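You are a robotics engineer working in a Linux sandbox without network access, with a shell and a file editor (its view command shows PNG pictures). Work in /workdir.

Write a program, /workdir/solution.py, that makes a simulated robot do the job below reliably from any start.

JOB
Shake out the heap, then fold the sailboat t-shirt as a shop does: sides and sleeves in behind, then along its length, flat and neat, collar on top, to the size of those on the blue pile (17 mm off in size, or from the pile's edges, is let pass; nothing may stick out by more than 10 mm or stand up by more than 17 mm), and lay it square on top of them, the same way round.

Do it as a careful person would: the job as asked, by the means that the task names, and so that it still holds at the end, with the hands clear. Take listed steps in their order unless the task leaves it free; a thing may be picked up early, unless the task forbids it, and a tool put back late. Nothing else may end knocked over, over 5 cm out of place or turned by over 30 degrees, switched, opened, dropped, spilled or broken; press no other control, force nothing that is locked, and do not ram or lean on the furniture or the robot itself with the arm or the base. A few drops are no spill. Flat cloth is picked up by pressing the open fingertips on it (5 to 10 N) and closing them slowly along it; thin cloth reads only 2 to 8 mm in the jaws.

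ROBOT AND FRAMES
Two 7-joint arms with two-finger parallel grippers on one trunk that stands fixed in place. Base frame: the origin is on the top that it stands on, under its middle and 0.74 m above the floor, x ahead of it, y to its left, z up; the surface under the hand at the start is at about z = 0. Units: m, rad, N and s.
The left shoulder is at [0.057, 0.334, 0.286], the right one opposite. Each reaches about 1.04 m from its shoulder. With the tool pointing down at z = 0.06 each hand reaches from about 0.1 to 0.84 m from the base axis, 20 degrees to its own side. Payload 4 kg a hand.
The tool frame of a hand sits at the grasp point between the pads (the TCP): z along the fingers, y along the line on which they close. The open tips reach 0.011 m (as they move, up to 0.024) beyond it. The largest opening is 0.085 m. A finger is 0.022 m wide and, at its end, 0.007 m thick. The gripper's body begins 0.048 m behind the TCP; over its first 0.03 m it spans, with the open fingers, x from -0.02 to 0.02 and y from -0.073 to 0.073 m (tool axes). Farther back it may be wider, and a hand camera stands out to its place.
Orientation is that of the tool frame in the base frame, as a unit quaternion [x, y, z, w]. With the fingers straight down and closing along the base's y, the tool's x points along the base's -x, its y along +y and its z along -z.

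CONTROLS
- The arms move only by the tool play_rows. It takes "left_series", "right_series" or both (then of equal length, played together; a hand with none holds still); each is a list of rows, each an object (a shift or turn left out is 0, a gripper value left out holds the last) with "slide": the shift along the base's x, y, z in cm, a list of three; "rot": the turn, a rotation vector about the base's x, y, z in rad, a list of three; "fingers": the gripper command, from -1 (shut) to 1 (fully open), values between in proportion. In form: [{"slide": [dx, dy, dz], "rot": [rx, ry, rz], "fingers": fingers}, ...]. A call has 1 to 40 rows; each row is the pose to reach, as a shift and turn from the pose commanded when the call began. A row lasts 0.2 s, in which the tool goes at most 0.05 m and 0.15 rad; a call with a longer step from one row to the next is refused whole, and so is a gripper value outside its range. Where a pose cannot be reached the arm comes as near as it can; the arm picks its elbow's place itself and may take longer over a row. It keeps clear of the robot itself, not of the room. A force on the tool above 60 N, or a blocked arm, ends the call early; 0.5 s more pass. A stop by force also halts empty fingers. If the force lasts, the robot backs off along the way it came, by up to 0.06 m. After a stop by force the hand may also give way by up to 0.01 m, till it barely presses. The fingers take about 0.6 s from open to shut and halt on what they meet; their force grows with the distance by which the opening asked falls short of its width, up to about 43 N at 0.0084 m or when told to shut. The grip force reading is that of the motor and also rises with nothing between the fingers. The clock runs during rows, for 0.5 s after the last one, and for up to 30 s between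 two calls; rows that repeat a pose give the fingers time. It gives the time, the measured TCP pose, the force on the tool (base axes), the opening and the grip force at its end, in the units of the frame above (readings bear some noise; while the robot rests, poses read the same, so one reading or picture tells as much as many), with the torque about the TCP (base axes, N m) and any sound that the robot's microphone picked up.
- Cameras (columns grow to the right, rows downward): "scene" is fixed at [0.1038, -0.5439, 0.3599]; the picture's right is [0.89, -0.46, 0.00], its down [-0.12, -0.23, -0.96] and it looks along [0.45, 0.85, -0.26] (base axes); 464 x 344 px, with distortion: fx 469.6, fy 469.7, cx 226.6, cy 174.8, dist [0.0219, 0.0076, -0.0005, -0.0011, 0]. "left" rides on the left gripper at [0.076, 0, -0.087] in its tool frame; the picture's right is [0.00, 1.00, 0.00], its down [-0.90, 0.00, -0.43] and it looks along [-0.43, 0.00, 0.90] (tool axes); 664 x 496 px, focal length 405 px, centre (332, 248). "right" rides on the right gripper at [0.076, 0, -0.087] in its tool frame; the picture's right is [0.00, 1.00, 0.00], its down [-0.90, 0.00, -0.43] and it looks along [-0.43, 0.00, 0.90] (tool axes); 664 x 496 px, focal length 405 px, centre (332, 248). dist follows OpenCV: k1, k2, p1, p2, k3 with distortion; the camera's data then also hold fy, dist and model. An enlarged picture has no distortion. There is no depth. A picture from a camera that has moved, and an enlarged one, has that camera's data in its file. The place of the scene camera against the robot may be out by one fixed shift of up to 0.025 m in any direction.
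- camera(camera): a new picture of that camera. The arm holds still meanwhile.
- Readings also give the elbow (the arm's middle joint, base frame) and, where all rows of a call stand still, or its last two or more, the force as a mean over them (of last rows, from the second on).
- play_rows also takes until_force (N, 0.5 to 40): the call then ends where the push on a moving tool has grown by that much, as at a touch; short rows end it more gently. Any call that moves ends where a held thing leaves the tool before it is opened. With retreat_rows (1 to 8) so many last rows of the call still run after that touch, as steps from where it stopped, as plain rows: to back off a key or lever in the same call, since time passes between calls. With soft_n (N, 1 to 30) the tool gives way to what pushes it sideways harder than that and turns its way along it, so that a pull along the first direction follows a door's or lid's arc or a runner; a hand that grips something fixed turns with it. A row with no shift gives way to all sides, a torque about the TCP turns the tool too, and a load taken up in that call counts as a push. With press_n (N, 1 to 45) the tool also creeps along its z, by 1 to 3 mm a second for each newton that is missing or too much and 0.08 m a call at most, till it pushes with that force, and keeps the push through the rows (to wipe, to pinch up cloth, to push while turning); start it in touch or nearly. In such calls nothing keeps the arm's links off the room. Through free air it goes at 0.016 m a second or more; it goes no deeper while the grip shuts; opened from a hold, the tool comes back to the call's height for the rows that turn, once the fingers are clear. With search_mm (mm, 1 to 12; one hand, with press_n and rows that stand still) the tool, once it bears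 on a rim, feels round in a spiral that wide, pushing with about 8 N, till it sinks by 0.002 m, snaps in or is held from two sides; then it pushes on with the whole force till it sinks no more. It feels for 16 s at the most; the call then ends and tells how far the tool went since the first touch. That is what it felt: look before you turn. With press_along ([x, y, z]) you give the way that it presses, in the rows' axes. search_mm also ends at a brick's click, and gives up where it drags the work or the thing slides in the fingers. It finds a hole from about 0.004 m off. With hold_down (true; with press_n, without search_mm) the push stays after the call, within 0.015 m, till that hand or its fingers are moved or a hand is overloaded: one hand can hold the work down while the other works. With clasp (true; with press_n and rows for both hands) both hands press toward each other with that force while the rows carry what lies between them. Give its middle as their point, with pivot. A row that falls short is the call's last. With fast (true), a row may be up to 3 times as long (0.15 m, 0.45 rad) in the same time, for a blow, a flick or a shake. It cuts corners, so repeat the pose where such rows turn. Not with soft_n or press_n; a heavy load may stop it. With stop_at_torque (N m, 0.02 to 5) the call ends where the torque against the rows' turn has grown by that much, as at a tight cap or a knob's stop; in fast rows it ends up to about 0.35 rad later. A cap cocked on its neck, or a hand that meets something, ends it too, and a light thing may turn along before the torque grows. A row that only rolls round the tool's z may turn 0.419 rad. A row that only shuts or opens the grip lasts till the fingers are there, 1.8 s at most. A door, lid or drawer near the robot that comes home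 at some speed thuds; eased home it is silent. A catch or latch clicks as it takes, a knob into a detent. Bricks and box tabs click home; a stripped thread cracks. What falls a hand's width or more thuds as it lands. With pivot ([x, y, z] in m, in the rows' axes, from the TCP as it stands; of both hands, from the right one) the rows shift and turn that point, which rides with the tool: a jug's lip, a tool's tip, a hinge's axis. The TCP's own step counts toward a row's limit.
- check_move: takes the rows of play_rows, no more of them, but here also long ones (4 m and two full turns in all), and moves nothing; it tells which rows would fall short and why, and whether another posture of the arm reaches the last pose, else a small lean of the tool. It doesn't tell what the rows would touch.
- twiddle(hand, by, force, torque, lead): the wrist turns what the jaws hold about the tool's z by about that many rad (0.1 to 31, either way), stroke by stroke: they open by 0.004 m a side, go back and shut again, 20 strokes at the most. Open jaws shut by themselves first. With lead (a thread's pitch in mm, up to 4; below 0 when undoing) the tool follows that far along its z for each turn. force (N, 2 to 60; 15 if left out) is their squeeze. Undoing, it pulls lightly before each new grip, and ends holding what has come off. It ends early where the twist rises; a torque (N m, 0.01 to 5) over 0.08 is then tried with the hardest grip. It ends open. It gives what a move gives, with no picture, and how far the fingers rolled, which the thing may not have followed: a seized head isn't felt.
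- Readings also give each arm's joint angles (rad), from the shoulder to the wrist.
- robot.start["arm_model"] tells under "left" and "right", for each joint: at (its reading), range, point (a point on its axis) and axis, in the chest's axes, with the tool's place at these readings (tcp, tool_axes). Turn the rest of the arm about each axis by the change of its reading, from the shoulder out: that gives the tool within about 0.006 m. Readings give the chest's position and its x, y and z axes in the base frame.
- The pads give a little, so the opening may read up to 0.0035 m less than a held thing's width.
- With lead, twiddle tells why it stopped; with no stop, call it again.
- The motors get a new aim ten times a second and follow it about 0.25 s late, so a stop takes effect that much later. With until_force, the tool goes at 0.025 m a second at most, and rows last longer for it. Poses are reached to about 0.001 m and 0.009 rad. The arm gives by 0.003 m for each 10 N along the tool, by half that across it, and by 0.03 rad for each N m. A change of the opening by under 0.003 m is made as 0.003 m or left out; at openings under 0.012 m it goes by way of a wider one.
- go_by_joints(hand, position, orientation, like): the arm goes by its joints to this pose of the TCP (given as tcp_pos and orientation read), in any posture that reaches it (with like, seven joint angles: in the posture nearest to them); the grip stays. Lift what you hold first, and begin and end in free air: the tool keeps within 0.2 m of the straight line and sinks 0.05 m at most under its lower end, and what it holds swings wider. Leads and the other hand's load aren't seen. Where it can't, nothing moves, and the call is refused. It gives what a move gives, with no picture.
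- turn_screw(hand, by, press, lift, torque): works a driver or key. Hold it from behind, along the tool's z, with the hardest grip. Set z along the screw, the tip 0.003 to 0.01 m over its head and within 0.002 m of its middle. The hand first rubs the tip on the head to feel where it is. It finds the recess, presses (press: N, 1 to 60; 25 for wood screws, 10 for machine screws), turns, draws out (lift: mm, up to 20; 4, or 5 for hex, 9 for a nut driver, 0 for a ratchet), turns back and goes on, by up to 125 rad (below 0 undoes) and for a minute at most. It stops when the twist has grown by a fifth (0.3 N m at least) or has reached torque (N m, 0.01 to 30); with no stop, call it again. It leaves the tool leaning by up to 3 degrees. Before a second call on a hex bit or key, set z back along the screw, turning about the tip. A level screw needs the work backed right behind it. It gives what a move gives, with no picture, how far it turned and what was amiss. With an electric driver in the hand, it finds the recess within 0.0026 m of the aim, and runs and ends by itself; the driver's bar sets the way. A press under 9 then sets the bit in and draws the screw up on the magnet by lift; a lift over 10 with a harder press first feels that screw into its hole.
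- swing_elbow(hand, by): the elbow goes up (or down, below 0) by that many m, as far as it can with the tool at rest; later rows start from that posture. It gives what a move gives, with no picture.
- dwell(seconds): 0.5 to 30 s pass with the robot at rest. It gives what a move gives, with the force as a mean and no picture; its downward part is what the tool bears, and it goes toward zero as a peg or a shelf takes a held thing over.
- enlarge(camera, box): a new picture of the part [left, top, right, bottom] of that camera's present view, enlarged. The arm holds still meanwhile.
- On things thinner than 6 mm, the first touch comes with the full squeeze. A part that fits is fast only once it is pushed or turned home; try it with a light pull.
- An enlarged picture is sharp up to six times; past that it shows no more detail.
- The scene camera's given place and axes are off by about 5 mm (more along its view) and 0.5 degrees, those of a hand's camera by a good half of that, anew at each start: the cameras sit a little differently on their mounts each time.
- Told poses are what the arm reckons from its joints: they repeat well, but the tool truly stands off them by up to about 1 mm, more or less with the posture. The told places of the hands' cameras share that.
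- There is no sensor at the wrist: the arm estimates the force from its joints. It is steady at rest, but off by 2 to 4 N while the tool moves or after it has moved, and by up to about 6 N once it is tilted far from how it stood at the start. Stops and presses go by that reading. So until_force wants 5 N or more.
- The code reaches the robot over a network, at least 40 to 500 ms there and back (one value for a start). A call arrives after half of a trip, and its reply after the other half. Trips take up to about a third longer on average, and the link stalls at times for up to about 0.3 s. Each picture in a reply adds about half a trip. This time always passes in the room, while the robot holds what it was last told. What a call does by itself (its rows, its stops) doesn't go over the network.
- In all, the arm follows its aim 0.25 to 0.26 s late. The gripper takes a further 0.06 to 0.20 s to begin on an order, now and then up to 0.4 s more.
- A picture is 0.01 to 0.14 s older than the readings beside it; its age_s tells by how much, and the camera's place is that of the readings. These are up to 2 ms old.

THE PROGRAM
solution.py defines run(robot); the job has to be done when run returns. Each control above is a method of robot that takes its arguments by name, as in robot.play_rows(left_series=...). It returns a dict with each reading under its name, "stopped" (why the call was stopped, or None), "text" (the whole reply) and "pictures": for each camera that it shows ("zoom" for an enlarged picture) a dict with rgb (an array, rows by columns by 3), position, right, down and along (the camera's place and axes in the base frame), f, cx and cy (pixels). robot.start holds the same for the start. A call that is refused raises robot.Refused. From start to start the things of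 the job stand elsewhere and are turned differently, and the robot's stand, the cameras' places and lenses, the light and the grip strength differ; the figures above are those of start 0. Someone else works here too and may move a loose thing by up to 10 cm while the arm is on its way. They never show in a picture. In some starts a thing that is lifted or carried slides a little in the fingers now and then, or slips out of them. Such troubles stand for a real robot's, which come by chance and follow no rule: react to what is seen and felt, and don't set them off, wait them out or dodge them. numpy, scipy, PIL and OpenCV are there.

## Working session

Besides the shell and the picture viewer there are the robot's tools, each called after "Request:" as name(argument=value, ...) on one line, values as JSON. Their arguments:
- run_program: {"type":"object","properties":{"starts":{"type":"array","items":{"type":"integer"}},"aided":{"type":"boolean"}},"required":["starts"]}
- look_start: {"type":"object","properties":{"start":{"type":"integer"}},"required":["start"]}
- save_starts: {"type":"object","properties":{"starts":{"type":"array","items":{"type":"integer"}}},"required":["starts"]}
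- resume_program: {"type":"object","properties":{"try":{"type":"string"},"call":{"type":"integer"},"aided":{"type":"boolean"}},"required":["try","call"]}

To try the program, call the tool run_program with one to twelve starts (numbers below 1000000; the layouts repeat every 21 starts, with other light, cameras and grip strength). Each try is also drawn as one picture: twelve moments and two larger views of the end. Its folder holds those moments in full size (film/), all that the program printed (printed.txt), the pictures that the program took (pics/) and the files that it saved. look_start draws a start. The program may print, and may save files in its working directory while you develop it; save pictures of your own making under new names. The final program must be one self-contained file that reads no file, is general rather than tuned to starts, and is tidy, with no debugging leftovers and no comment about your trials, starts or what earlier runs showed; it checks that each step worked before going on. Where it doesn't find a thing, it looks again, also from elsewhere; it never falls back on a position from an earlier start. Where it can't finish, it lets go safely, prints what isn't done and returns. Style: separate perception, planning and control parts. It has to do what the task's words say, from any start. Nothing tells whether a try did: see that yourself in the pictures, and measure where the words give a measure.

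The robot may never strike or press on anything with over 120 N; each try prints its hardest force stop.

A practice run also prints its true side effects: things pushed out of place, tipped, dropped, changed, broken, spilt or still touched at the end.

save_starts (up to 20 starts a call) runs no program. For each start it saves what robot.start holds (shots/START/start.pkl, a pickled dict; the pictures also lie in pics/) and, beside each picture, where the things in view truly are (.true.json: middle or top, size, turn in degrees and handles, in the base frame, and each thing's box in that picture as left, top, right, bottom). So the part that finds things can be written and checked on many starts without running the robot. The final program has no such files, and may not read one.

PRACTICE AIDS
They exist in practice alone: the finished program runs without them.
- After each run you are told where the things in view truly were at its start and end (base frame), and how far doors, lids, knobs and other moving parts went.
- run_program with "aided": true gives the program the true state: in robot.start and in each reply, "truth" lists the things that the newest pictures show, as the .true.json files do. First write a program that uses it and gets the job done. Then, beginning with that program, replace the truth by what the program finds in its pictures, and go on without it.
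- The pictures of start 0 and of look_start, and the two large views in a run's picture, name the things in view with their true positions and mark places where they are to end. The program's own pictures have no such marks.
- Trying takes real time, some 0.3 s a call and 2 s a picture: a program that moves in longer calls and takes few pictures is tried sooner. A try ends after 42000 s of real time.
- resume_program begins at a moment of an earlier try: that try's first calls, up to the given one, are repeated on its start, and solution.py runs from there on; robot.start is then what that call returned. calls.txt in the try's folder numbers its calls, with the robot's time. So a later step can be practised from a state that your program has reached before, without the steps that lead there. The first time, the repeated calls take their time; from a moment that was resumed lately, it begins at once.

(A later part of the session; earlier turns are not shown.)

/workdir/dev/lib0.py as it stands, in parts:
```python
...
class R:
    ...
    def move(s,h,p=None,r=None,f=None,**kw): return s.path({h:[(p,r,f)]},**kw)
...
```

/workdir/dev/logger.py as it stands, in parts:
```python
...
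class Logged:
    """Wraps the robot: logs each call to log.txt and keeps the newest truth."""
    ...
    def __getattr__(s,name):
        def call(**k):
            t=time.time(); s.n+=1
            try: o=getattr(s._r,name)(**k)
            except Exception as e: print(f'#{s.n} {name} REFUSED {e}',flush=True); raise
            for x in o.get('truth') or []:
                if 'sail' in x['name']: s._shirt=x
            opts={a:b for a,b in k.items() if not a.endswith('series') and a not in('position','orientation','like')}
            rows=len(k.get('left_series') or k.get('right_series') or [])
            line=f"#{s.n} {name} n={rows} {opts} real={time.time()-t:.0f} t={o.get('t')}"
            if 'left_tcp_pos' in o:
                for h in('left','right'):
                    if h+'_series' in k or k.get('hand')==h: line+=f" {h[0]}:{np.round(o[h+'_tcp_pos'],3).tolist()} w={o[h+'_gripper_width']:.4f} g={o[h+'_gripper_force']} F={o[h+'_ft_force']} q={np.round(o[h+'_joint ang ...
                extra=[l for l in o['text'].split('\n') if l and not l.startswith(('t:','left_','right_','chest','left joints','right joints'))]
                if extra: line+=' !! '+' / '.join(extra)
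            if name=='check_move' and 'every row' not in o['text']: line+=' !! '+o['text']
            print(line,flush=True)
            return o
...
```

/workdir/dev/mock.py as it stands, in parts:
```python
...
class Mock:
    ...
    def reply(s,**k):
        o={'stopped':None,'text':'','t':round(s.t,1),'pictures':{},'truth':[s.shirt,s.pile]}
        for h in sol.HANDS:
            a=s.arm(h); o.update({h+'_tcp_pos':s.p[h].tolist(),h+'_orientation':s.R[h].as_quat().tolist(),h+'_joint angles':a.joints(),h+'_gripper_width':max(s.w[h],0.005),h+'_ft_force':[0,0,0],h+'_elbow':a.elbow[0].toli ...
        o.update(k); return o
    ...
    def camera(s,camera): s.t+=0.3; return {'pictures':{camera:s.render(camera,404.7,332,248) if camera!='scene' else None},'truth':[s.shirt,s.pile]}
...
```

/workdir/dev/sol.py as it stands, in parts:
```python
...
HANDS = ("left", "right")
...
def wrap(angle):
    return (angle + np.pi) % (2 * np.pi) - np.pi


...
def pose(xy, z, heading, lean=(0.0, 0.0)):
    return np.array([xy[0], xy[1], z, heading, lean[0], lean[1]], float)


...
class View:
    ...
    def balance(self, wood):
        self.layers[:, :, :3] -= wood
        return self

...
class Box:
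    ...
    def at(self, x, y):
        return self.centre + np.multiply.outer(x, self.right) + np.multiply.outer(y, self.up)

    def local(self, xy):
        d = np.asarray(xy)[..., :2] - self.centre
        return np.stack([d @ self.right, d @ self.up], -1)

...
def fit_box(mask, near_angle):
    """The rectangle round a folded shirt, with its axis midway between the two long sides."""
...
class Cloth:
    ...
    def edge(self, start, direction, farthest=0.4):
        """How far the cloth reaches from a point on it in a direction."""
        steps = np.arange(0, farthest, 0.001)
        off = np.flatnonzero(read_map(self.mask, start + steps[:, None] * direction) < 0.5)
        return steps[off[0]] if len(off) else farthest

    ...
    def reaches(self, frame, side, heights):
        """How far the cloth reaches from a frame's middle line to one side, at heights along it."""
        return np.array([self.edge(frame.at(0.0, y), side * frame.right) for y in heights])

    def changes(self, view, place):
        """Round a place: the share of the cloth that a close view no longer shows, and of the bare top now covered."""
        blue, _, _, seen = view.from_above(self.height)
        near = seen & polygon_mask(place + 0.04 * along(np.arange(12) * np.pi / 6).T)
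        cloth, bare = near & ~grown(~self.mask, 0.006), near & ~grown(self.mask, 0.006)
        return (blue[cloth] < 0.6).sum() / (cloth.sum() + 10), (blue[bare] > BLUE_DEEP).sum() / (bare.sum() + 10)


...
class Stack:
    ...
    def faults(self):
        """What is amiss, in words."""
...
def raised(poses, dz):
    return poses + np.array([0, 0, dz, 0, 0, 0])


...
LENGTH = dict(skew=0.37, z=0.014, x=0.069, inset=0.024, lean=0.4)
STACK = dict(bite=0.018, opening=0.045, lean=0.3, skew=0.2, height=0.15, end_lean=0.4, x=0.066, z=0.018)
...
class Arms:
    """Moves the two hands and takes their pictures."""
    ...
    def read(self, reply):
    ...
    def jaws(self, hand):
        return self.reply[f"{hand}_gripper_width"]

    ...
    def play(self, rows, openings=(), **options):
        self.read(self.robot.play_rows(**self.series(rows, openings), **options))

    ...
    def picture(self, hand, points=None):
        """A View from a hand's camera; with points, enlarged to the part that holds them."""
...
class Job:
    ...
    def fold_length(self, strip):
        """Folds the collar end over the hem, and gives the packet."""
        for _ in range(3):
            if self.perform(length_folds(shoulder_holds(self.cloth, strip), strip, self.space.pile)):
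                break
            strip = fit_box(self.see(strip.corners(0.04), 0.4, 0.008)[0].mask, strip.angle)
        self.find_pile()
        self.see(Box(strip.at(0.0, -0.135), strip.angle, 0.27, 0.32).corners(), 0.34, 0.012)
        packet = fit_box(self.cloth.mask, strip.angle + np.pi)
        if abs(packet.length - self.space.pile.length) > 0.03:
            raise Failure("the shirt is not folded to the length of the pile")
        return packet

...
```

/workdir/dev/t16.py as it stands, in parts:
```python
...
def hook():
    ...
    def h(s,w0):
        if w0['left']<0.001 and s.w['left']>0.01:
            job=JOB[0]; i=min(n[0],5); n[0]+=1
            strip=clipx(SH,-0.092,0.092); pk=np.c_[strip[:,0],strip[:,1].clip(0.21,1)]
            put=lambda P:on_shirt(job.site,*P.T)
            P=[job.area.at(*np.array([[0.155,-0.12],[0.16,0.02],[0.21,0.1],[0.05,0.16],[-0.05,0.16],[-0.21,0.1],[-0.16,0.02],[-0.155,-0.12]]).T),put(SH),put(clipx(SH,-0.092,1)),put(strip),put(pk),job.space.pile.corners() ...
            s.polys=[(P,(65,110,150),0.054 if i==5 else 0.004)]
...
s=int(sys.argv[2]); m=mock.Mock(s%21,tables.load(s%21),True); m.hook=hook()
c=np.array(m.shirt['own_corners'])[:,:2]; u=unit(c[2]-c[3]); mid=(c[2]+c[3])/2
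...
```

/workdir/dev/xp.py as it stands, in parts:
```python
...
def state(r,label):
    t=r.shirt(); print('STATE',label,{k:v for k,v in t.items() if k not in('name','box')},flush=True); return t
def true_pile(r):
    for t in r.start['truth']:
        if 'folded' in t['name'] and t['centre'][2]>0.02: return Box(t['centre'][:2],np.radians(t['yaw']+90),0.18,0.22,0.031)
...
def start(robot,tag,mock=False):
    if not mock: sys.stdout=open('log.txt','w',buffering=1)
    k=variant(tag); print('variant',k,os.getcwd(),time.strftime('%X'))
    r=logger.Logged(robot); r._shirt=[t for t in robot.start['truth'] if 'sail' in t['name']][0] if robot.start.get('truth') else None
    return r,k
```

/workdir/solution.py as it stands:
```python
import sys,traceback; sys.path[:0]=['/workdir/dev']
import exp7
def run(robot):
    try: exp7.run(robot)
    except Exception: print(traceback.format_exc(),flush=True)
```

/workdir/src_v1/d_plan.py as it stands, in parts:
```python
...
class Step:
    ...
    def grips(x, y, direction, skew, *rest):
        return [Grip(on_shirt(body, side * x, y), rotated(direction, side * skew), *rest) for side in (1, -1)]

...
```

View /workdir/runs/015_start30/film.png

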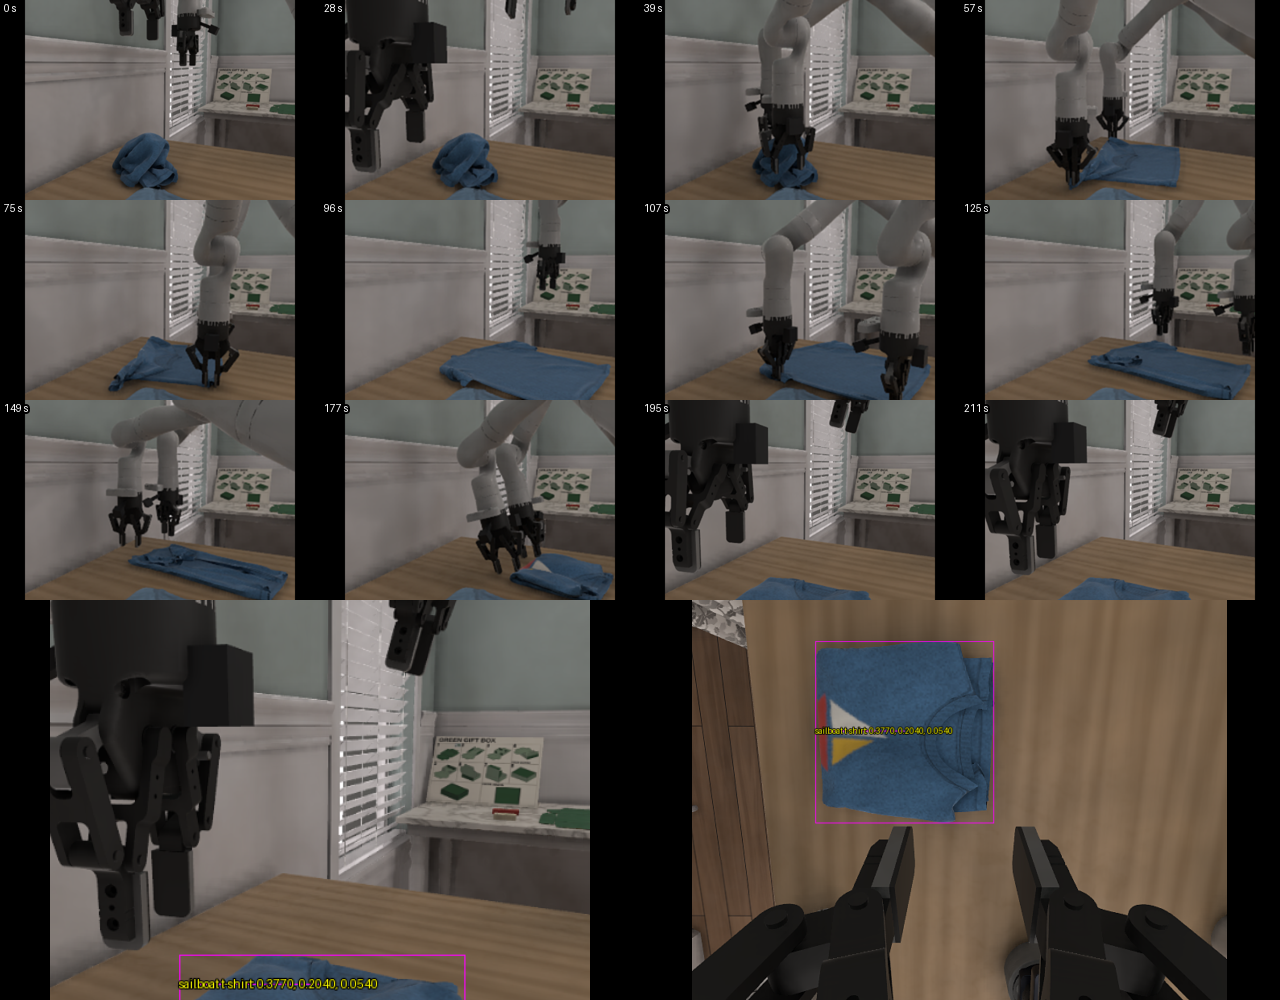

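```bash
cd /workdir && python - <<'E'
import re,glob
for f in sorted(glob.glob('runs/015_*/log.txt'))[:7]:
    L=open(f).read().split('\n'); out=[]
    for i,l in enumerate(L):
        if l.startswith('JAWS'):
            g=lambda l:' '.join(f'{float(a)*1000:.1f}/{float(b):.0f}' for a,b in re.findall(r'w=([\d.]+) g=([-\d.]+)',l))
            j=next((k for k in range(i,len(L)) if L[k].startswith('HELD')),None)
            out.append(g(L[i-1])+' > '+(g(L[j-1]) if j else ''))
    print(f.split('/')[1][9:],' | '.join(out))
E
grep -B3 -m1 "^JAWS" runs/015_start30/log.txt | cut -c1-420
```

```text
21 6.5/6 3.6/17 > 4.3/41 3.1/15 | 2.9/41 3.6/33 > 2.9/40 3.1/33 | 4.8/40 3.1/31 > 4.3/41 3.1/31 | 2.4/26 2.9/27 > 2.4/26 2.9/26
218 4.4/44 5.3/44 > 4.0/44 4.8/44 | 2.4/44 3.3/43 > 2.4/44 3.3/41 | 2.9/6 2.4/16 > 2.9/5 2.4/16 | 2.4/32 2.4/44 > 2.4/32 2.4/44 | 2.4/44 2.9/14 > 2.4/44 2.9/15 | 0.0/36 1.5/15 >  | 1.5/44 2.0/14 > 1.5/44 2.0/13
222 6.5/8 7.2/7 > 6.5/7 6.8/4 | 2.1/12 4.7/4 > 2.1/12 2.9/37 | 4.0/4 2.5/15 > 2.9/36 2.5/15 | 2.9/37 2.5/37 > 2.9/37 2.5/37 | 6.8/5 5.5/6 > 3.2/37 5.1/4 | 0.0/30 6.1/4 >  | 0.0/5 3.2/23 >  | 1.1/0 2.5/37 > 0.0/30 2.5/37
227 8.4/4 7.7/4 > 7.9/3 4.8/27 | 3.3/10 3.5/23 > 2.9/9 3.5/23 | 2.4/27 2.4/9 > 2.4/27 2.4/9 | 2.9/24 3.3/27 > 2.9/25 3.3/26 | 2.4/17 3.3/26 > 2.4/17 3.3/26 | 2.9/27 3.3/4 > 
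228 7.7/3 6.4/25 > 4.0/30 5.9/24 | 2.9/7 3.3/30 > 2.9/7 3.3/30 | 4.0/18 2.9/28 > 3.5/30 2.4/28 | 3.3/5 3.3/3 > 3.3/5 2.4/30 | 3.3/23 4.0/7 > 3.3/23 3.5/6 | 6.4/13 6.4/7 > 
23 4.3/41 8.4/5 > 4.1/42 5.2/35 | 2.0/14 4.1/7 > 2.0/13 3.5/6 | 4.1/42 2.9/42 > 4.1/41 2.9/42 | 3.2/6 2.0/16 > 3.2/6 2.0/16 | 2.0/29 2.0/42 > 2.0/28 2.0/42 | 4.3/42 3.5/42 > 4.3/42 3.2/42
24 6.8/7 5.4/21 > 6.5/5 5.1/21 | 2.7/10 3.7/25 > 2.4/8 3.1/24 | 2.7/8 2.4/23 > 2.7/8 2.4/22 | 2.7/28 2.4/29 > 2.7/28 2.4/29 | 2.4/29 4.1/16 > 2.4/29 3.1/29 | 7.1/19 3.1/29 > 7.5/20 3.1/29
#30 play_rows n=2 {} real=86 t=40.8 l:[0.479, 0.046, 0.023] w=0.0556 g=0.6 F=[-2.0, 1.1, 0.9] q=[0.4, 0.8, -0.2, 1.6, 0.3, 0.7, -0.1] e=[0.34, 0.2, 0.57] r:[0.615, -0.113, 0.024] w=0.0552 g=0.1 F=[-0.4, -1.7, 3.0] q=[0.4, 1.0, 0.1, 1.3, -0.1, 0.9, -0.3] e=[0.38, -0.19, 0.53]
#31 play_rows n=7 {'press_n': 7.0, 'press_along': [0, 0, -1]} real=168 t=43.8 l:[0.478, 0.043, 0.027] w=0.0181 g=1.4 F=[-1.8, 0.0, 7.3] q=[0.4, 0.8, -0.3, 1.6, 0.3, 0.7, -0.1] e=[0.34, 0.2, 0.57] r:[0.616, -0.109, 0.028] w=0.0172 g=1.8 F=[0.6, 1.8, 6.5] q=[0.4, 1.0, 0.1, 1.3, -0.1, 0.9, -0.3] e=[0.38, -0.19, 0.53]
#32 play_rows n=2 {} real=97 t=45.4 l:[0.477, 0.043, 0.028] w=0.0040 g=44.6 F=[-0.4, 0.8, 7.0] q=[0.4, 0.8, -0.3, 1.6, 0.3, 0.7, -0.1] e=[0.34, 0.2, 0.57] r:[0.616, -0.109, 0.028] w=0.0053 g=39.9 F=[0.9, 0.9, 5.5] q=[0.4, 1.0, 0.1, 1.3, -0.1, 0.9, -0.3] e=[0.38, -0.19, 0.53]
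JAWS [0.004, 0.0053]
```

```bash
cd /workdir && cat > dev/exp8.py <<'E'
from xp import *
import sol
K=252
V={
 K+0:dict(S={}),
 K+3:dict(S=dict(height=0.12),AGAIN=1),
 K+4:dict(S=dict(height=0.18)),
 K+7:dict(S=dict(height=0.22),AGAIN=1),
 K+8:dict(S=dict(height=0.26)),
 K+9:dict(S=dict(bite=0.012,height=0.18),AGAIN=1),
 K+11:dict(S=dict(bite=0.025,opening=0.055,height=0.18)),
 K+12:dict(S=dict(lean=0.0,end_lean=0.2,height=0.18),AGAIN=1),
 K+13:dict(S=dict(lean=0.5,end_lean=0.7,height=0.18)),
 K+17:dict(S=dict(height=0.22),L=dict(skew=0.0),AGAIN=1),
 K+18:dict(S=dict(skew=0.0,height=0.15),L=dict(skew=0.0)),
 K+2:dict(S=dict(height=0.2),L=dict(lean=0.7),AGAIN=1),
}
class X(Job):
    def see(s,*a,**k):
        o=Job.see(s,*a,**k); state(s.r,'see'); c=o[0]; print('SEEN',s.r.n,c.whole,round(c.area,4),c.face_up); return o
    def find_pile(s,*a):
        Job.find_pile(s,*a); p=s.space.pile; t=true_pile(s.r) if s.r.start.get('truth') else None
        print('PILE',s.r.n,p.centre,round(p.angle,3),*np.round([p.width,p.length,p.height],4),*([t.local(p.centre),round(wrap(p.angle-t.angle),3)] if t else []))
    def approach(s,steps):
        o=Job.approach(s,steps); st,move,grips,_=o
        print('PLAN',s.r.n,st.drawback,{h:(p[0],p[-1],round(np.abs(p[:,4:]).max(),2)) for h,p in move.items()}); return o
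    def has_moved(s,grips):
        ch=np.array([s.cloth.changes(s.arms.picture(h).balance(s.arms.wood[h]),g.place) for h,g in grips.items()]); print('HOVER',ch.ravel()); return False
    def perform(s,steps):
        o=Job.perform(s,steps); print('DID',o,s.r.n,time.strftime('%X')); return o
    def spread(s,o):
        print('SITE',s.site.centre,s.site.angle); b=Job.spread(s,o); print('BODY',s.site.local(b.centre),wrap(b.angle-s.site.angle),b.width,b.length); s.body=b; return b
    def fold_sides(s,b):
        o=Job.fold_sides(s,b); print('STRIP',b.local(o.centre),wrap(o.angle-b.angle),o.width,o.length,[s.cloth.reaches(b,q,np.linspace(-0.19,0.15,7)) for q in(1,-1)]); return o
    def fold_length(s,st):
        try: o=Job.fold_length(s,st)
        except Failure as e:
            if 'not folded to' not in str(e): raise
            o=fit_box(s.cloth.mask,st.angle+np.pi)
        print('PACKET',st.local(o.centre),wrap(o.angle-st.angle-np.pi),o.width,o.length); s.r.camera(camera='scene'); return o
    def inspect(s):
        o=Job.inspect(s); state(s.r,'inspect'); print('STACK',s.r.n,o.overhang,round(o.top,3),round(o.rise.max(),3),o.faults()); s.r.camera(camera='scene'); return o
def run(robot,mock=None):
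    if mock is None: sys.stdout=open('log.txt','w',buffering=1)
    n=mock if mock is not None else int(os.getcwd().split('start')[-1]); v=V.get(n,{}); print('V',n,v,time.strftime('%X'))
    r=logger.Logged(robot); r._shirt=[t for t in robot.start['truth'] if 'sail' in t['name']][0] if robot.start.get('truth') else {}
    sol.STACK.update(v.get('S',{})); sol.LENGTH.update(v.get('L',{}))
    for k,x in v.items():
        if k.isupper() and len(k)>5: assert hasattr(sol,k); setattr(sol,k,x)
    X.r=r; X.v=v; sol.Job=X
    flat=sol.lies_flat
    def lies(c,b):
        o=flat(c,b); print('FLAT',o,round(b.width,3),round(b.length,3),np.array([c.edge(b.at(x,0.0),b.up)-b.length/2 for x in(-0.11,0.11)]),[c.reaches(b,q,(0.0,0.06,0.12)) for q in(1,-1)]); return o
    sol.lies_flat=lies
    hold=Arms.pinch
    grip=lambda a,hs:' '.join(f"{a.jaws(h)*1000:.1f}/{a.reply[h+'_gripper_force']:.0f}" for h in hs)
    def pinch(a,g,o):
        hold(a,g,o); print('JAWS',grip(a,g))
        if v.get('AGAIN') and min(a.reply[h+'_gripper_force'] for h in g)<15:
            a.play({h:raised(a.pose[h],0.004)[None] for h in g}); print('LIFT',grip(a,g))
            a.play({h:np.tile(a.pose[h],(2,1)) for h in g},[0.0]); print('AGAIN',grip(a,g))
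    Arms.pinch=pinch
    rel=Arms.release
    def release(a,*x): print('HELD',grip(a,HANDS)); rel(a,*x)
    Arms.release=release
    sol.run(r); print('done',time.strftime('%X'))
E
sed -i 's/exp7/exp8/g' solution.py
cd dev && sed -i 's/pk=np.c_\[strip\[:,0\],strip\[:,1\].clip(0.21,1)\]/pk=np.array([[0.092,-0.028],[0.092,0.2],[-0.092,0.2],[-0.092,-0.028]])/' t16.py
time (for s in 252 255 256 259 260 261 263 264 265 269 270 254; do echo $s; done | xargs -P2 -n1 python t16.py exp8 2>&1 | cut -c1-250)
```

```text
252 t 156 worst -0.011 cpu 17.2 SITE [ 0.39 -0.14] 1.5707963267948966 Not done: the shirt is on the pile, but the print is not on top. db 0.0 0.0 0.0 1.7999999999999998 0.0 0.0 mock 1
255 t 169 worst -0.013 cpu 18.5 SITE [ 0.47 -0.11] 1.7453292519943295 Not done: the shirt is on the pile, but the print is not on top. db 0.0 0.0 0.0 0.0 0.0 0.0 mock 1
259 t 168 worst 0.005 cpu 12.8 SITE [ 0.39 -0.11] 6.1086523819801535 Not done: the shirt is on the pile, but the print is not on top. db 0.0 0.0 0.0 0.0 3.0 0.0 mock 0
256 t 157 worst -0.004 cpu 15.7 SITE [ 0.38 -0.12] 1.7453292519943295 Not done: the shirt is on the pile, but the print is not on top. db 0.0 0.0 1.7999999999999998 0.0 0.0 0.0 mock 0
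261 t 170 worst -0.002 cpu 11.4 SITE [ 0.4  -0.13] 6.1086523819801535 Not done: the shirt is on the pile, but the print is not on top. db 0.0 0.0 0.0 0.0 3.0 0.0 mock 0
260 t 159 worst -0.002 cpu 16.3 SITE [ 0.4  -0.13] 6.1086523819801535 Not done: the shirt is on the pile, but the print is not on top. db 0.0 0.0 0.0 0.0 3.0 2.0 mock 0
263 t 171 worst -0.008 cpu 16.1 SITE [ 0.39 -0.1 ] 1.7453292519943295 Not done: the shirt is on the pile, but the print is not on top. db 0.0 0.0 0.0 0.0 0.0 0.0 mock 0
264 t 172 worst 0.002 cpu 24.9 SITE [ 0.42 -0.12] 1.5707963267948966 Not done: the shirt is on the pile, but the print is not on top. db 0.0 0.0 0.0 0.0 0.0 0.0 mock 0
265 t 160 worst -0.006 cpu 17.5 SITE [ 0.38 -0.11] 1.7453292519943295 Not done: the shirt is on the pile, but the print is not on top. db 0.0 0.0 0.0 0.0 0.0 4.0 mock 0
270 t 155 worst -0.006 cpu 23.2 SITE [ 0.45 -0.11] 1.5707963267948966 Not done: the shirt is on the pile, but the print is not on top. db 0.0 0.0 0.0 0.0 0.0 0.0 mock 0
269 t 180 worst -0.066 cpu 39.6 SITE [0.46 0.14] 4.886921905584122 Not done: the shirt is on the pile, but the print is not on top. db 0.0 0.0 0.0 0.0 0.0 0.0 mock 36
254 t 167 worst -0.005 cpu 24.4 SITE [ 0.45 -0.15] 1.3962634015954636 Not done: the shirt is on the pile, but the print is not on top. db 0.0 0.0 0.0 1.7999999999999998 0.0 2.0 mock 0
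real	2m10.384s
user	4m2.335s
sys	0m1.417s
```

```bash
cd /workdir/dev && grep -n "MOCK" /tmp/mock269.txt | cut -c1-200 | sed -n '1,3p;18,20p;34,36p'; grep -n -B3 -m1 MOCK /tmp/mock269.txt | cut -c1-250; grep -n "^PLAN\|^DID" /tmp/mock269.txt | cut -c1-60; grep -h MOCK /tmp/mock252.txt /tmp/mock255.txt; grep "^PLAN" /tmp/mock265.txt | tail -1
```

```text
3:  MOCK tight -0.034 0 {'left': (array([0.45, 0.01, 0.36]), np.float64(0.038)), 'right': (array([ 0.29, -0.36,  0.28]), np.float64(-0.034))}
4:  MOCK tight -0.031 1 {'left': (array([0.45, 0.05, 0.34]), np.float64(0.03)), 'right': (array([ 0.29, -0.36,  0.28]), np.float64(-0.031))}
5:  MOCK tight -0.027 2 {'left': (array([0.44, 0.1 , 0.33]), np.float64(0.023)), 'right': (array([ 0.29, -0.36,  0.28]), np.float64(-0.027))}
48:  MOCK tight -0.046 12 {'left': (array([ 0.37, -0.36,  0.18]), np.float64(-0.046)), 'right': (array([ 0.22, -0.46,  0.17]), np.float64(0.009))}
49:  MOCK tight -0.066 13 {'left': (array([ 0.37, -0.38,  0.16]), np.float64(-0.066)), 'right': (array([ 0.21, -0.47,  0.16]), np.float64(0.009))}
50:  MOCK tight -0.057 14 {'left': (array([ 0.37, -0.38,  0.12]), np.float64(-0.057)), 'right': (array([ 0.21, -0.47,  0.12]), np.float64(0.022))}
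76:  MOCK tight -0.044 0 {'left': (array([ 0.37, -0.37,  0.03]), np.float64(-0.044)), 'right': (array([ 0.2 , -0.47,  0.03]), np.float64(0.015))}
77:  MOCK tight -0.044 1 {'left': (array([ 0.37, -0.37,  0.03]), np.float64(-0.044)), 'right': (array([ 0.2 , -0.47,  0.03]), np.float64(0.015))}
126:  MOCK tight -0.012 7 {'left': (array([0.58, 0.37, 0.1 ]), np.float64(0.06)), 'right': (array([0.7 , 0.08, 0.1 ]), np.float64(-0.012))}
1-V 269 {'S': {'height': 0.22}, 'L': {'skew': 0.0}, 'AGAIN': 1} 15:00:41
2-#1 check_move n=14 {} real=0 t=None
3:  MOCK tight -0.034 0 {'left': (array([0.45, 0.01, 0.36]), np.float64(0.038)), 'right': (array([ 0.29, -0.36,  0.28]), np.float64(-0.034))}
54:PLAN 27 0.0 {'left': (array([ 0.366, -0.377,  0.004,  0.5
87:DID True 40 15:01:19
97:PLAN 47 0.0 {'left': (array([0.468, 0.275, 0.004, 0.501, 
116:DID True 60 15:01:19
129:PLAN 67 0.0 {'left': (array([ 0.559,  0.367,  0.004, -1.
145:DID True 77 15:01:19
155:PLAN 84 0.0 {'left': (array([ 0.289,  0.32 ,  0.004, -1.
171:DID True 94 15:01:20
182:PLAN 101 0.0 {'left': (array([ 0.558, -0.022,  0.008,  0
198:DID True 111 15:01:20
219:PLAN 127 0.0 {'left': (array([ 0.517,  0.189,  0.008,  0
235:DID True 137 15:01:20
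  MOCK tight -0.011 6 {'left': (array([ 0.22, -0.27,  0.1 ]), np.float64(0.083)), 'right': (array([ 0.51, -0.3 ,  0.1 ]), np.float64(0.048))}
  MOCK tight -0.013 0 {'left': (array([ 0.42, -0.35,  0.1 ]), np.float64(0.071)), 'right': (array([ 0.58, -0.33,  0.1 ]), np.float64(0.078))}
PLAN 114 4.0 {'left': (array([ 0.453, -0.136,  0.008, -0.025,  0.004,  0.15 ]), array([0.328, 0.368, 0.06 , 0.061, 0.087, 0.344]), np.float64(0.34)), 'right': (array([ 0.323, -0.158,  0.008,  3.516, -0.055,  0.14 ]), array([ 0.2  ,  0.334,  0.06 ,  3.603,  0.229, -0.08 ]), np.float64(0.23))}
```

```bash
cd /workdir/dev && time (for l in 1 6 14 15 19 10 16 5 20; do echo $((252+l)); done | xargs -P2 -n1 python t16.py exp8 2>&1 | cut -c1-250 | sed 's/Not done: the shirt is on the pile, but the print is not on top.//')
```

```text
253 t 161 worst -0.034 cpu 26.1 SITE [ 0.32 -0.12] 1.5707963267948966  db 0.0 0.0 0.0 1.7999999999999998 0.0 0.0 mock 17
258 t 165 worst -0.017 cpu 36.5 SITE [ 0.29 -0.08] 1.3962634015954636  db 0.0 0.0 0.0 1.7999999999999998 0.0 4.0 mock 3
266 t 167 worst -0.006 cpu 16.9 SITE [ 0.4  -0.15] 1.7453292519943295  db 0.0 0.0 0.0 1.7999999999999998 0.0 0.0 mock 0
267 t 158 worst -0.0 cpu 19.7 SITE [ 0.39 -0.16] 6.1086523819801535  db 0.0 0.0 0.0 0.0 0.0 2.0 mock 0
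271 t 162 worst -0.021 cpu 13.2 SITE [ 0.39 -0.06] 0.6981317007977318  db 0.0 0.0 0.0 0.0 0.0 2.0 mock 9
268 t 182 worst -0.06 cpu 26.2 SITE [ 0.3  -0.26] 1.3962634015954636  db 0.0 0.0 1.7999999999999998 0.0 0.0 0.0 mock 16
262 t 171 worst -0.008 cpu 34.1 SITE [ 0.3  -0.25] 1.3962634015954636  db 0.0 0.0 1.7999999999999998 0.0 0.0 0.0 mock 0
257 t 182 worst -0.017 cpu 43.4 SITE [ 0.49 -0.13] 1.0471975511965976  db 0.0 0.0 0.0 1.7999999999999998 0.0 2.0 mock 8
272 t 246 worst -0.077 cpu 71.2 SITE [ 0.28 -0.3 ] 0.8726646259971648 Not done: the shirt would not lie flat. db 0.0 0.0 0.0 0.0 0.0 0.0 mock 39
real	2m44.683s
user	4m49.933s
sys	0m1.307s
```

```bash
cd /workdir && sed -i 's/K+17:/K+14:/' dev/exp8.py
```

```text
(no output)
```

Request:
run_program(starts=[252,255,256,259,260,261,263,264,265,266,270,254], aided=true)

```text
start 252: the program ran to its end; ended at 181 s after 117 calls; force stops 0; side effects: none; picture: runs/016_start252/film.png
truly, at the start (base frame, m): sailboat t-shirt middle [0.446, -0.018, 0.032], its own corners (two of the hem, then the upper outer ends) [[0.524, -0.003, 0.001], [0.453, -0.02, 0.001], [0.385, 0.074, 0.001], [0.51, -0.087, 0.001]], the middle of its top edge [0.36, -0.006, 0.005], 21% lying open; folded t-shirt middle [0.266, 0.206, 0.031], turned -165.0 degrees; folded t-shirt middle [0.278, 0.196, 0.01], turned -168.0 degrees
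truly, at the end (base frame, m): sailboat t-shirt middle [0.398, -0.212, 0.015], its own corners (two of the hem, then the upper outer ends) [[0.451, -0.329, 0.019], [0.4, -0.336, 0.017], [0.377, -0.236, 0.013], [0.485, -0.18, 0.027]], the middle of its top edge [0.378, -0.284, 0.022], 31% lying open

start 255: the program ran to its end; ended at 331 s after 246 calls; force stops 0; side effects: none; picture: runs/016_start255/film.png
truly, at the start (base frame, m): sailboat t-shirt middle [0.602, -0.077, 0.032], its own corners (two of the hem, then the upper outer ends) [[0.681, -0.073, 0.001], [0.609, -0.081, 0.001], [0.552, 0.021, 0.001], [0.657, -0.154, 0.001]], the middle of its top edge [0.518, -0.055, 0.005], 21% lying open; folded t-shirt middle [0.394, 0.252, 0.031], turned -166.0 degrees; folded t-shirt middle [0.406, 0.242, 0.01], turned -169.0 degrees
truly, at the end (base frame, m): sailboat t-shirt middle [0.357, 0.286, 0.031], its own corners (two of the hem, then the upper outer ends) [[0.406, 0.077, 0.016], [0.346, 0.072, 0.011], [0.343, 0.368, 0.04], [0.383, 0.384, 0.06]], the middle of its top edge [0.345, 0.435, -0.045], 44% lying open; folded t-shirt middle [0.394, 0.252, 0.031], turned -166.0 degrees; folded t-shirt middle [0.406, 0.242, 0.01], turned -169.0 degrees

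start 256: the program ran to its end; ended at 291 s after 221 calls; force stops 0; side effects: none; picture: runs/016_start256/film.png
truly, at the start (base frame, m): sailboat t-shirt middle [0.443, -0.03, 0.032], its own corners (two of the hem, then the upper outer ends) [[0.52, -0.009, 0.001], [0.45, -0.032, 0.001], [0.374, 0.056, 0.001], [0.513, -0.094, 0.001]], the middle of its top edge [0.356, -0.025, 0.005], 21% lying open; folded t-shirt middle [0.259, 0.216, 0.031], turned -169.0 degrees; folded t-shirt middle [0.272, 0.206, 0.01], turned -171.0 degrees
truly, at the end (base frame, m): sailboat t-shirt middle [0.254, 0.224, 0.053], its own corners (two of the hem, then the upper outer ends) [[0.299, 0.142, 0.051], [0.223, 0.13, 0.053], [0.212, 0.197, 0.057], [0.349, 0.239, 0.047]], the middle of its top edge [0.263, 0.11, 0.043], 31% lying open

start 259: the program ran to its end; ended at 327 s after 216 calls; force stops 0; side effects: none; picture: runs/016_start259/film.png
truly, at the start (base frame, m): sailboat t-shirt middle [0.598, -0.029, 0.032], its own corners (two of the hem, then the upper outer ends) [[0.677, -0.038, 0.001], [0.605, -0.033, 0.001], [0.566, 0.077, 0.001], [0.64, -0.114, 0.001]], the middle of its top edge [0.52, 0.008, 0.005], 21% lying open; folded t-shirt middle [0.345, 0.228, 0.031], turned 158.0 degrees; folded t-shirt middle [0.35, 0.219, 0.01], turned 155.0 degrees
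truly, at the end (base frame, m): sailboat t-shirt middle [0.347, 0.249, 0.055], its own corners (two of the hem, then the upper outer ends) [[0.354, 0.133, 0.057], [0.259, 0.184, 0.055], [0.306, 0.236, 0.052], [0.442, 0.215, 0.051]], the middle of its top edge [0.3, 0.152, 0.046], 30% lying open; folded t-shirt middle [0.345, 0.228, 0.031], turned 158.0 degrees; folded t-shirt middle [0.35, 0.219, 0.01], turned 155.0 degrees

start 260: the program ran to its end; ended at 343 s after 245 calls; force stops 0; side effects: none; picture: runs/016_start260/film.png
truly, at the start (base frame, m): sailboat t-shirt middle [0.635, -0.042, 0.032], its own corners (two of the hem, then the upper outer ends) [[0.71, -0.067, 0.001], [0.64, -0.047, 0.001], [0.626, 0.069, 0.001], [0.657, -0.133, 0.001]], the middle of its top edge [0.566, 0.011, 0.005], 21% lying open; folded t-shirt middle [0.487, 0.206, 0.031], turned -179.0 degrees; folded t-shirt middle [0.491, 0.196, 0.01], turned 178.0 degrees
truly, at the end (base frame, m): sailboat t-shirt middle [0.421, -0.145, 0.007], its own corners (two of the hem, then the upper outer ends) [[0.203, -0.122, 0.017], [0.218, -0.076, 0.016], [0.502, -0.131, 0.017], [0.493, -0.194, 0.015]], the middle of its top edge [0.613, -0.183, 0.002], 51% lying open; folded t-shirt middle [0.487, 0.206, 0.031], turned -179.0 degrees; folded t-shirt middle [0.491, 0.196, 0.01], turned 178.0 degrees

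start 261: the program ran to its end; ended at 422 s after 263 calls; force stops 0; side effects: none; picture: runs/016_start261/film.png
truly, at the start (base frame, m): sailboat t-shirt middle [0.536, -0.044, 0.032], its own corners (two of the hem, then the upper outer ends) [[0.613, -0.027, 0.001], [0.543, -0.046, 0.001], [0.471, 0.046, 0.001], [0.602, -0.111, 0.001]], the middle of its top edge [0.449, -0.034, 0.005], 20% lying open; folded t-shirt middle [0.375, 0.197, 0.031], turned 176.0 degrees; folded t-shirt middle [0.374, 0.187, 0.01], turned 174.0 degrees
truly, at the end (base frame, m): sailboat t-shirt middle [0.405, -0.136, 0.008], its own corners (two of the hem, then the upper outer ends) [[0.179, -0.123, 0.011], [0.19, -0.067, 0.018], [0.496, -0.123, 0.016], [0.464, -0.185, 0.014]], the middle of its top edge [0.599, -0.176, 0.002], 50% lying open; folded t-shirt middle [0.375, 0.197, 0.031], turned 176.0 degrees; folded t-shirt middle [0.374, 0.187, 0.01], turned 174.0 degrees

start 263: the program ran to its end; ended at 301 s after 210 calls; force stops 0; side effects: none; picture: runs/016_start263/film.png
truly, at the start (base frame, m): sailboat t-shirt middle [0.464, -0.034, 0.032], its own corners (two of the hem, then the upper outer ends) [[0.544, -0.034, 0.001], [0.471, -0.038, 0.001], [0.421, 0.067, 0.001], [0.515, -0.114, 0.001]], the middle of its top edge [0.382, -0.007, 0.005], 21% lying open; folded t-shirt middle [0.314, 0.26, 0.031], turned -173.0 degrees; folded t-shirt middle [0.324, 0.249, 0.01], turned -175.0 degrees
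truly, at the end (base frame, m): sailboat t-shirt middle [0.309, 0.272, 0.053], its own corners (two of the hem, then the upper outer ends) [[0.345, 0.177, 0.051], [0.281, 0.17, 0.051], [0.291, 0.257, 0.055], [0.357, 0.279, 0.06]], the middle of its top edge [0.329, 0.167, 0.049], 29% lying open; folded t-shirt middle [0.314, 0.26, 0.031], turned -173.0 degrees; folded t-shirt middle [0.324, 0.249, 0.01], turned -175.0 degrees

start 264: the program ran to its end; ended at 199 s after 127 calls; force stops 0; side effects: none; picture: runs/016_start264/film.png
truly, at the start (base frame, m): sailboat t-shirt middle [0.646, -0.05, 0.032], its own corners (two of the hem, then the upper outer ends) [[0.725, -0.05, 0.001], [0.652, -0.054, 0.001], [0.601, 0.051, 0.001], [0.696, -0.13, 0.001]], the middle of its top edge [0.563, -0.023, 0.005], 21% lying open; folded t-shirt middle [0.521, 0.256, 0.031], turned -174.0 degrees; folded t-shirt middle [0.529, 0.244, 0.01], turned -177.0 degrees
truly, at the end (base frame, m): sailboat t-shirt middle [0.41, -0.117, 0.008], its own corners (two of the hem, then the upper outer ends) [[0.428, -0.339, 0.013], [0.383, -0.338, 0.013], [0.371, -0.018, 0.025], [0.432, -0.027, 0.015]], the middle of its top edge [0.409, 0.082, 0.002], 51% lying open; folded t-shirt middle [0.521, 0.256, 0.031], turned -174.0 degrees; folded t-shirt middle [0.529, 0.244, 0.01], turned -177.0 degrees

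start 265: the program ran to its end; ended at 321 s after 232 calls; force stops 0; side effects: none; picture: runs/016_start265/film.png
truly, at the start (base frame, m): sailboat t-shirt middle [0.507, -0.057, 0.032], its own corners (two of the hem, then the upper outer ends) [[0.586, -0.067, 0.001], [0.513, -0.061, 0.001], [0.478, 0.05, 0.001], [0.546, -0.143, 0.001]], the middle of its top edge [0.429, -0.018, 0.005], 21% lying open; folded t-shirt middle [0.292, 0.247, 0.031], turned -165.0 degrees; folded t-shirt middle [0.304, 0.237, 0.01], turned -168.0 degrees
truly, at the end (base frame, m): sailboat t-shirt middle [0.256, 0.264, 0.033], its own corners (two of the hem, then the upper outer ends) [[0.304, 0.056, 0.017], [0.237, 0.051, 0.016], [0.266, 0.37, 0.034], [0.32, 0.314, 0.056]], the middle of its top edge [0.248, 0.435, -0.024], 49% lying open; folded t-shirt middle [0.292, 0.247, 0.031], turned -165.0 degrees; folded t-shirt middle [0.304, 0.237, 0.01], turned -168.0 degrees

start 266: the program ran to its end; ended at 269 s after 174 calls; force stops 1, the hardest at 60 N; side effects: none; picture: runs/016_start266/film.png
truly, at the start (base frame, m): sailboat t-shirt middle [0.5, -0.03, 0.032], its own corners (two of the hem, then the upper outer ends) [[0.577, -0.01, 0.001], [0.507, -0.032, 0.001], [0.432, 0.057, 0.001], [0.569, -0.094, 0.001]], the middle of its top edge [0.413, -0.024, 0.005], 20% lying open; folded t-shirt middle [0.246, 0.138, 0.031], turned -152.0 degrees; folded t-shirt middle [0.25, 0.132, 0.01], turned -155.0 degrees
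truly, at the end (base frame, m): sailboat t-shirt middle [0.405, -0.143, 0.008], its own corners (two of the hem, then the upper outer ends) [[0.472, -0.352, 0.017], [0.411, -0.361, 0.012], [0.378, -0.047, 0.02], [0.367, -0.062, 0.026]], the middle of its top edge [0.373, 0.049, 0.002], 53% lying open; folded t-shirt middle [0.245, 0.117, 0.031], turned -154.0 degrees; folded t-shirt middle [0.245, 0.145, 0.01], turned -157.0 degrees

start 270: the program ran to its end; ended at 379 s after 287 calls; force stops 0; side effects: none; picture: runs/016_start270/film.png
truly, at the start (base frame, m): sailboat t-shirt middle [0.62, -0.055, 0.032], its own corners (two of the hem, then the upper outer ends) [[0.699, -0.048, 0.001], [0.627, -0.059, 0.001], [0.567, 0.041, 0.001], [0.678, -0.13, 0.001]], the middle of its top edge [0.536, -0.036, 0.005], 21% lying open; folded t-shirt middle [0.437, 0.267, 0.031], turned 176.0 degrees; folded t-shirt middle [0.436, 0.257, 0.01], turned 173.0 degrees
truly, at the end (base frame, m): sailboat t-shirt middle [0.451, -0.096, 0.007], its own corners (two of the hem, then the upper outer ends) [[0.477, -0.318, 0.017], [0.429, -0.314, 0.013], [0.401, 0.003, 0.028], [0.494, -0.012, 0.017]], the middle of its top edge [0.449, 0.099, 0.002], 51% lying open; folded t-shirt middle [0.437, 0.267, 0.031], turned 176.0 degrees

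start 254: the program ran to its end; ended at 326 s after 217 calls; force stops 0; side effects: none; picture: runs/016_start254/film.png
truly, at the start (base frame, m): sailboat t-shirt middle [0.579, -0.032, 0.032], its own corners (two of the hem, then the upper outer ends) [[0.658, -0.039, 0.001], [0.585, -0.036, 0.001], [0.544, 0.073, 0.001], [0.622, -0.116, 0.001]], the middle of its top edge [0.499, 0.003, 0.005], 21% lying open; folded t-shirt middle [0.35, 0.158, 0.031], turned 153.0 degrees; folded t-shirt middle [0.354, 0.149, 0.01], turned 151.0 degrees
truly, at the end (base frame, m): sailboat t-shirt middle [0.351, 0.172, 0.054], its own corners (two of the hem, then the upper outer ends) [[0.347, 0.052, 0.051], [0.243, 0.109, 0.059], [0.277, 0.193, 0.053], [0.419, 0.139, 0.056]], the middle of its top edge [0.299, 0.084, 0.049], 30% lying open; folded t-shirt middle [0.348, 0.159, 0.031], turned 153.0 degrees; folded t-shirt middle [0.351, 0.151, 0.01], turned 150.0 degrees
```

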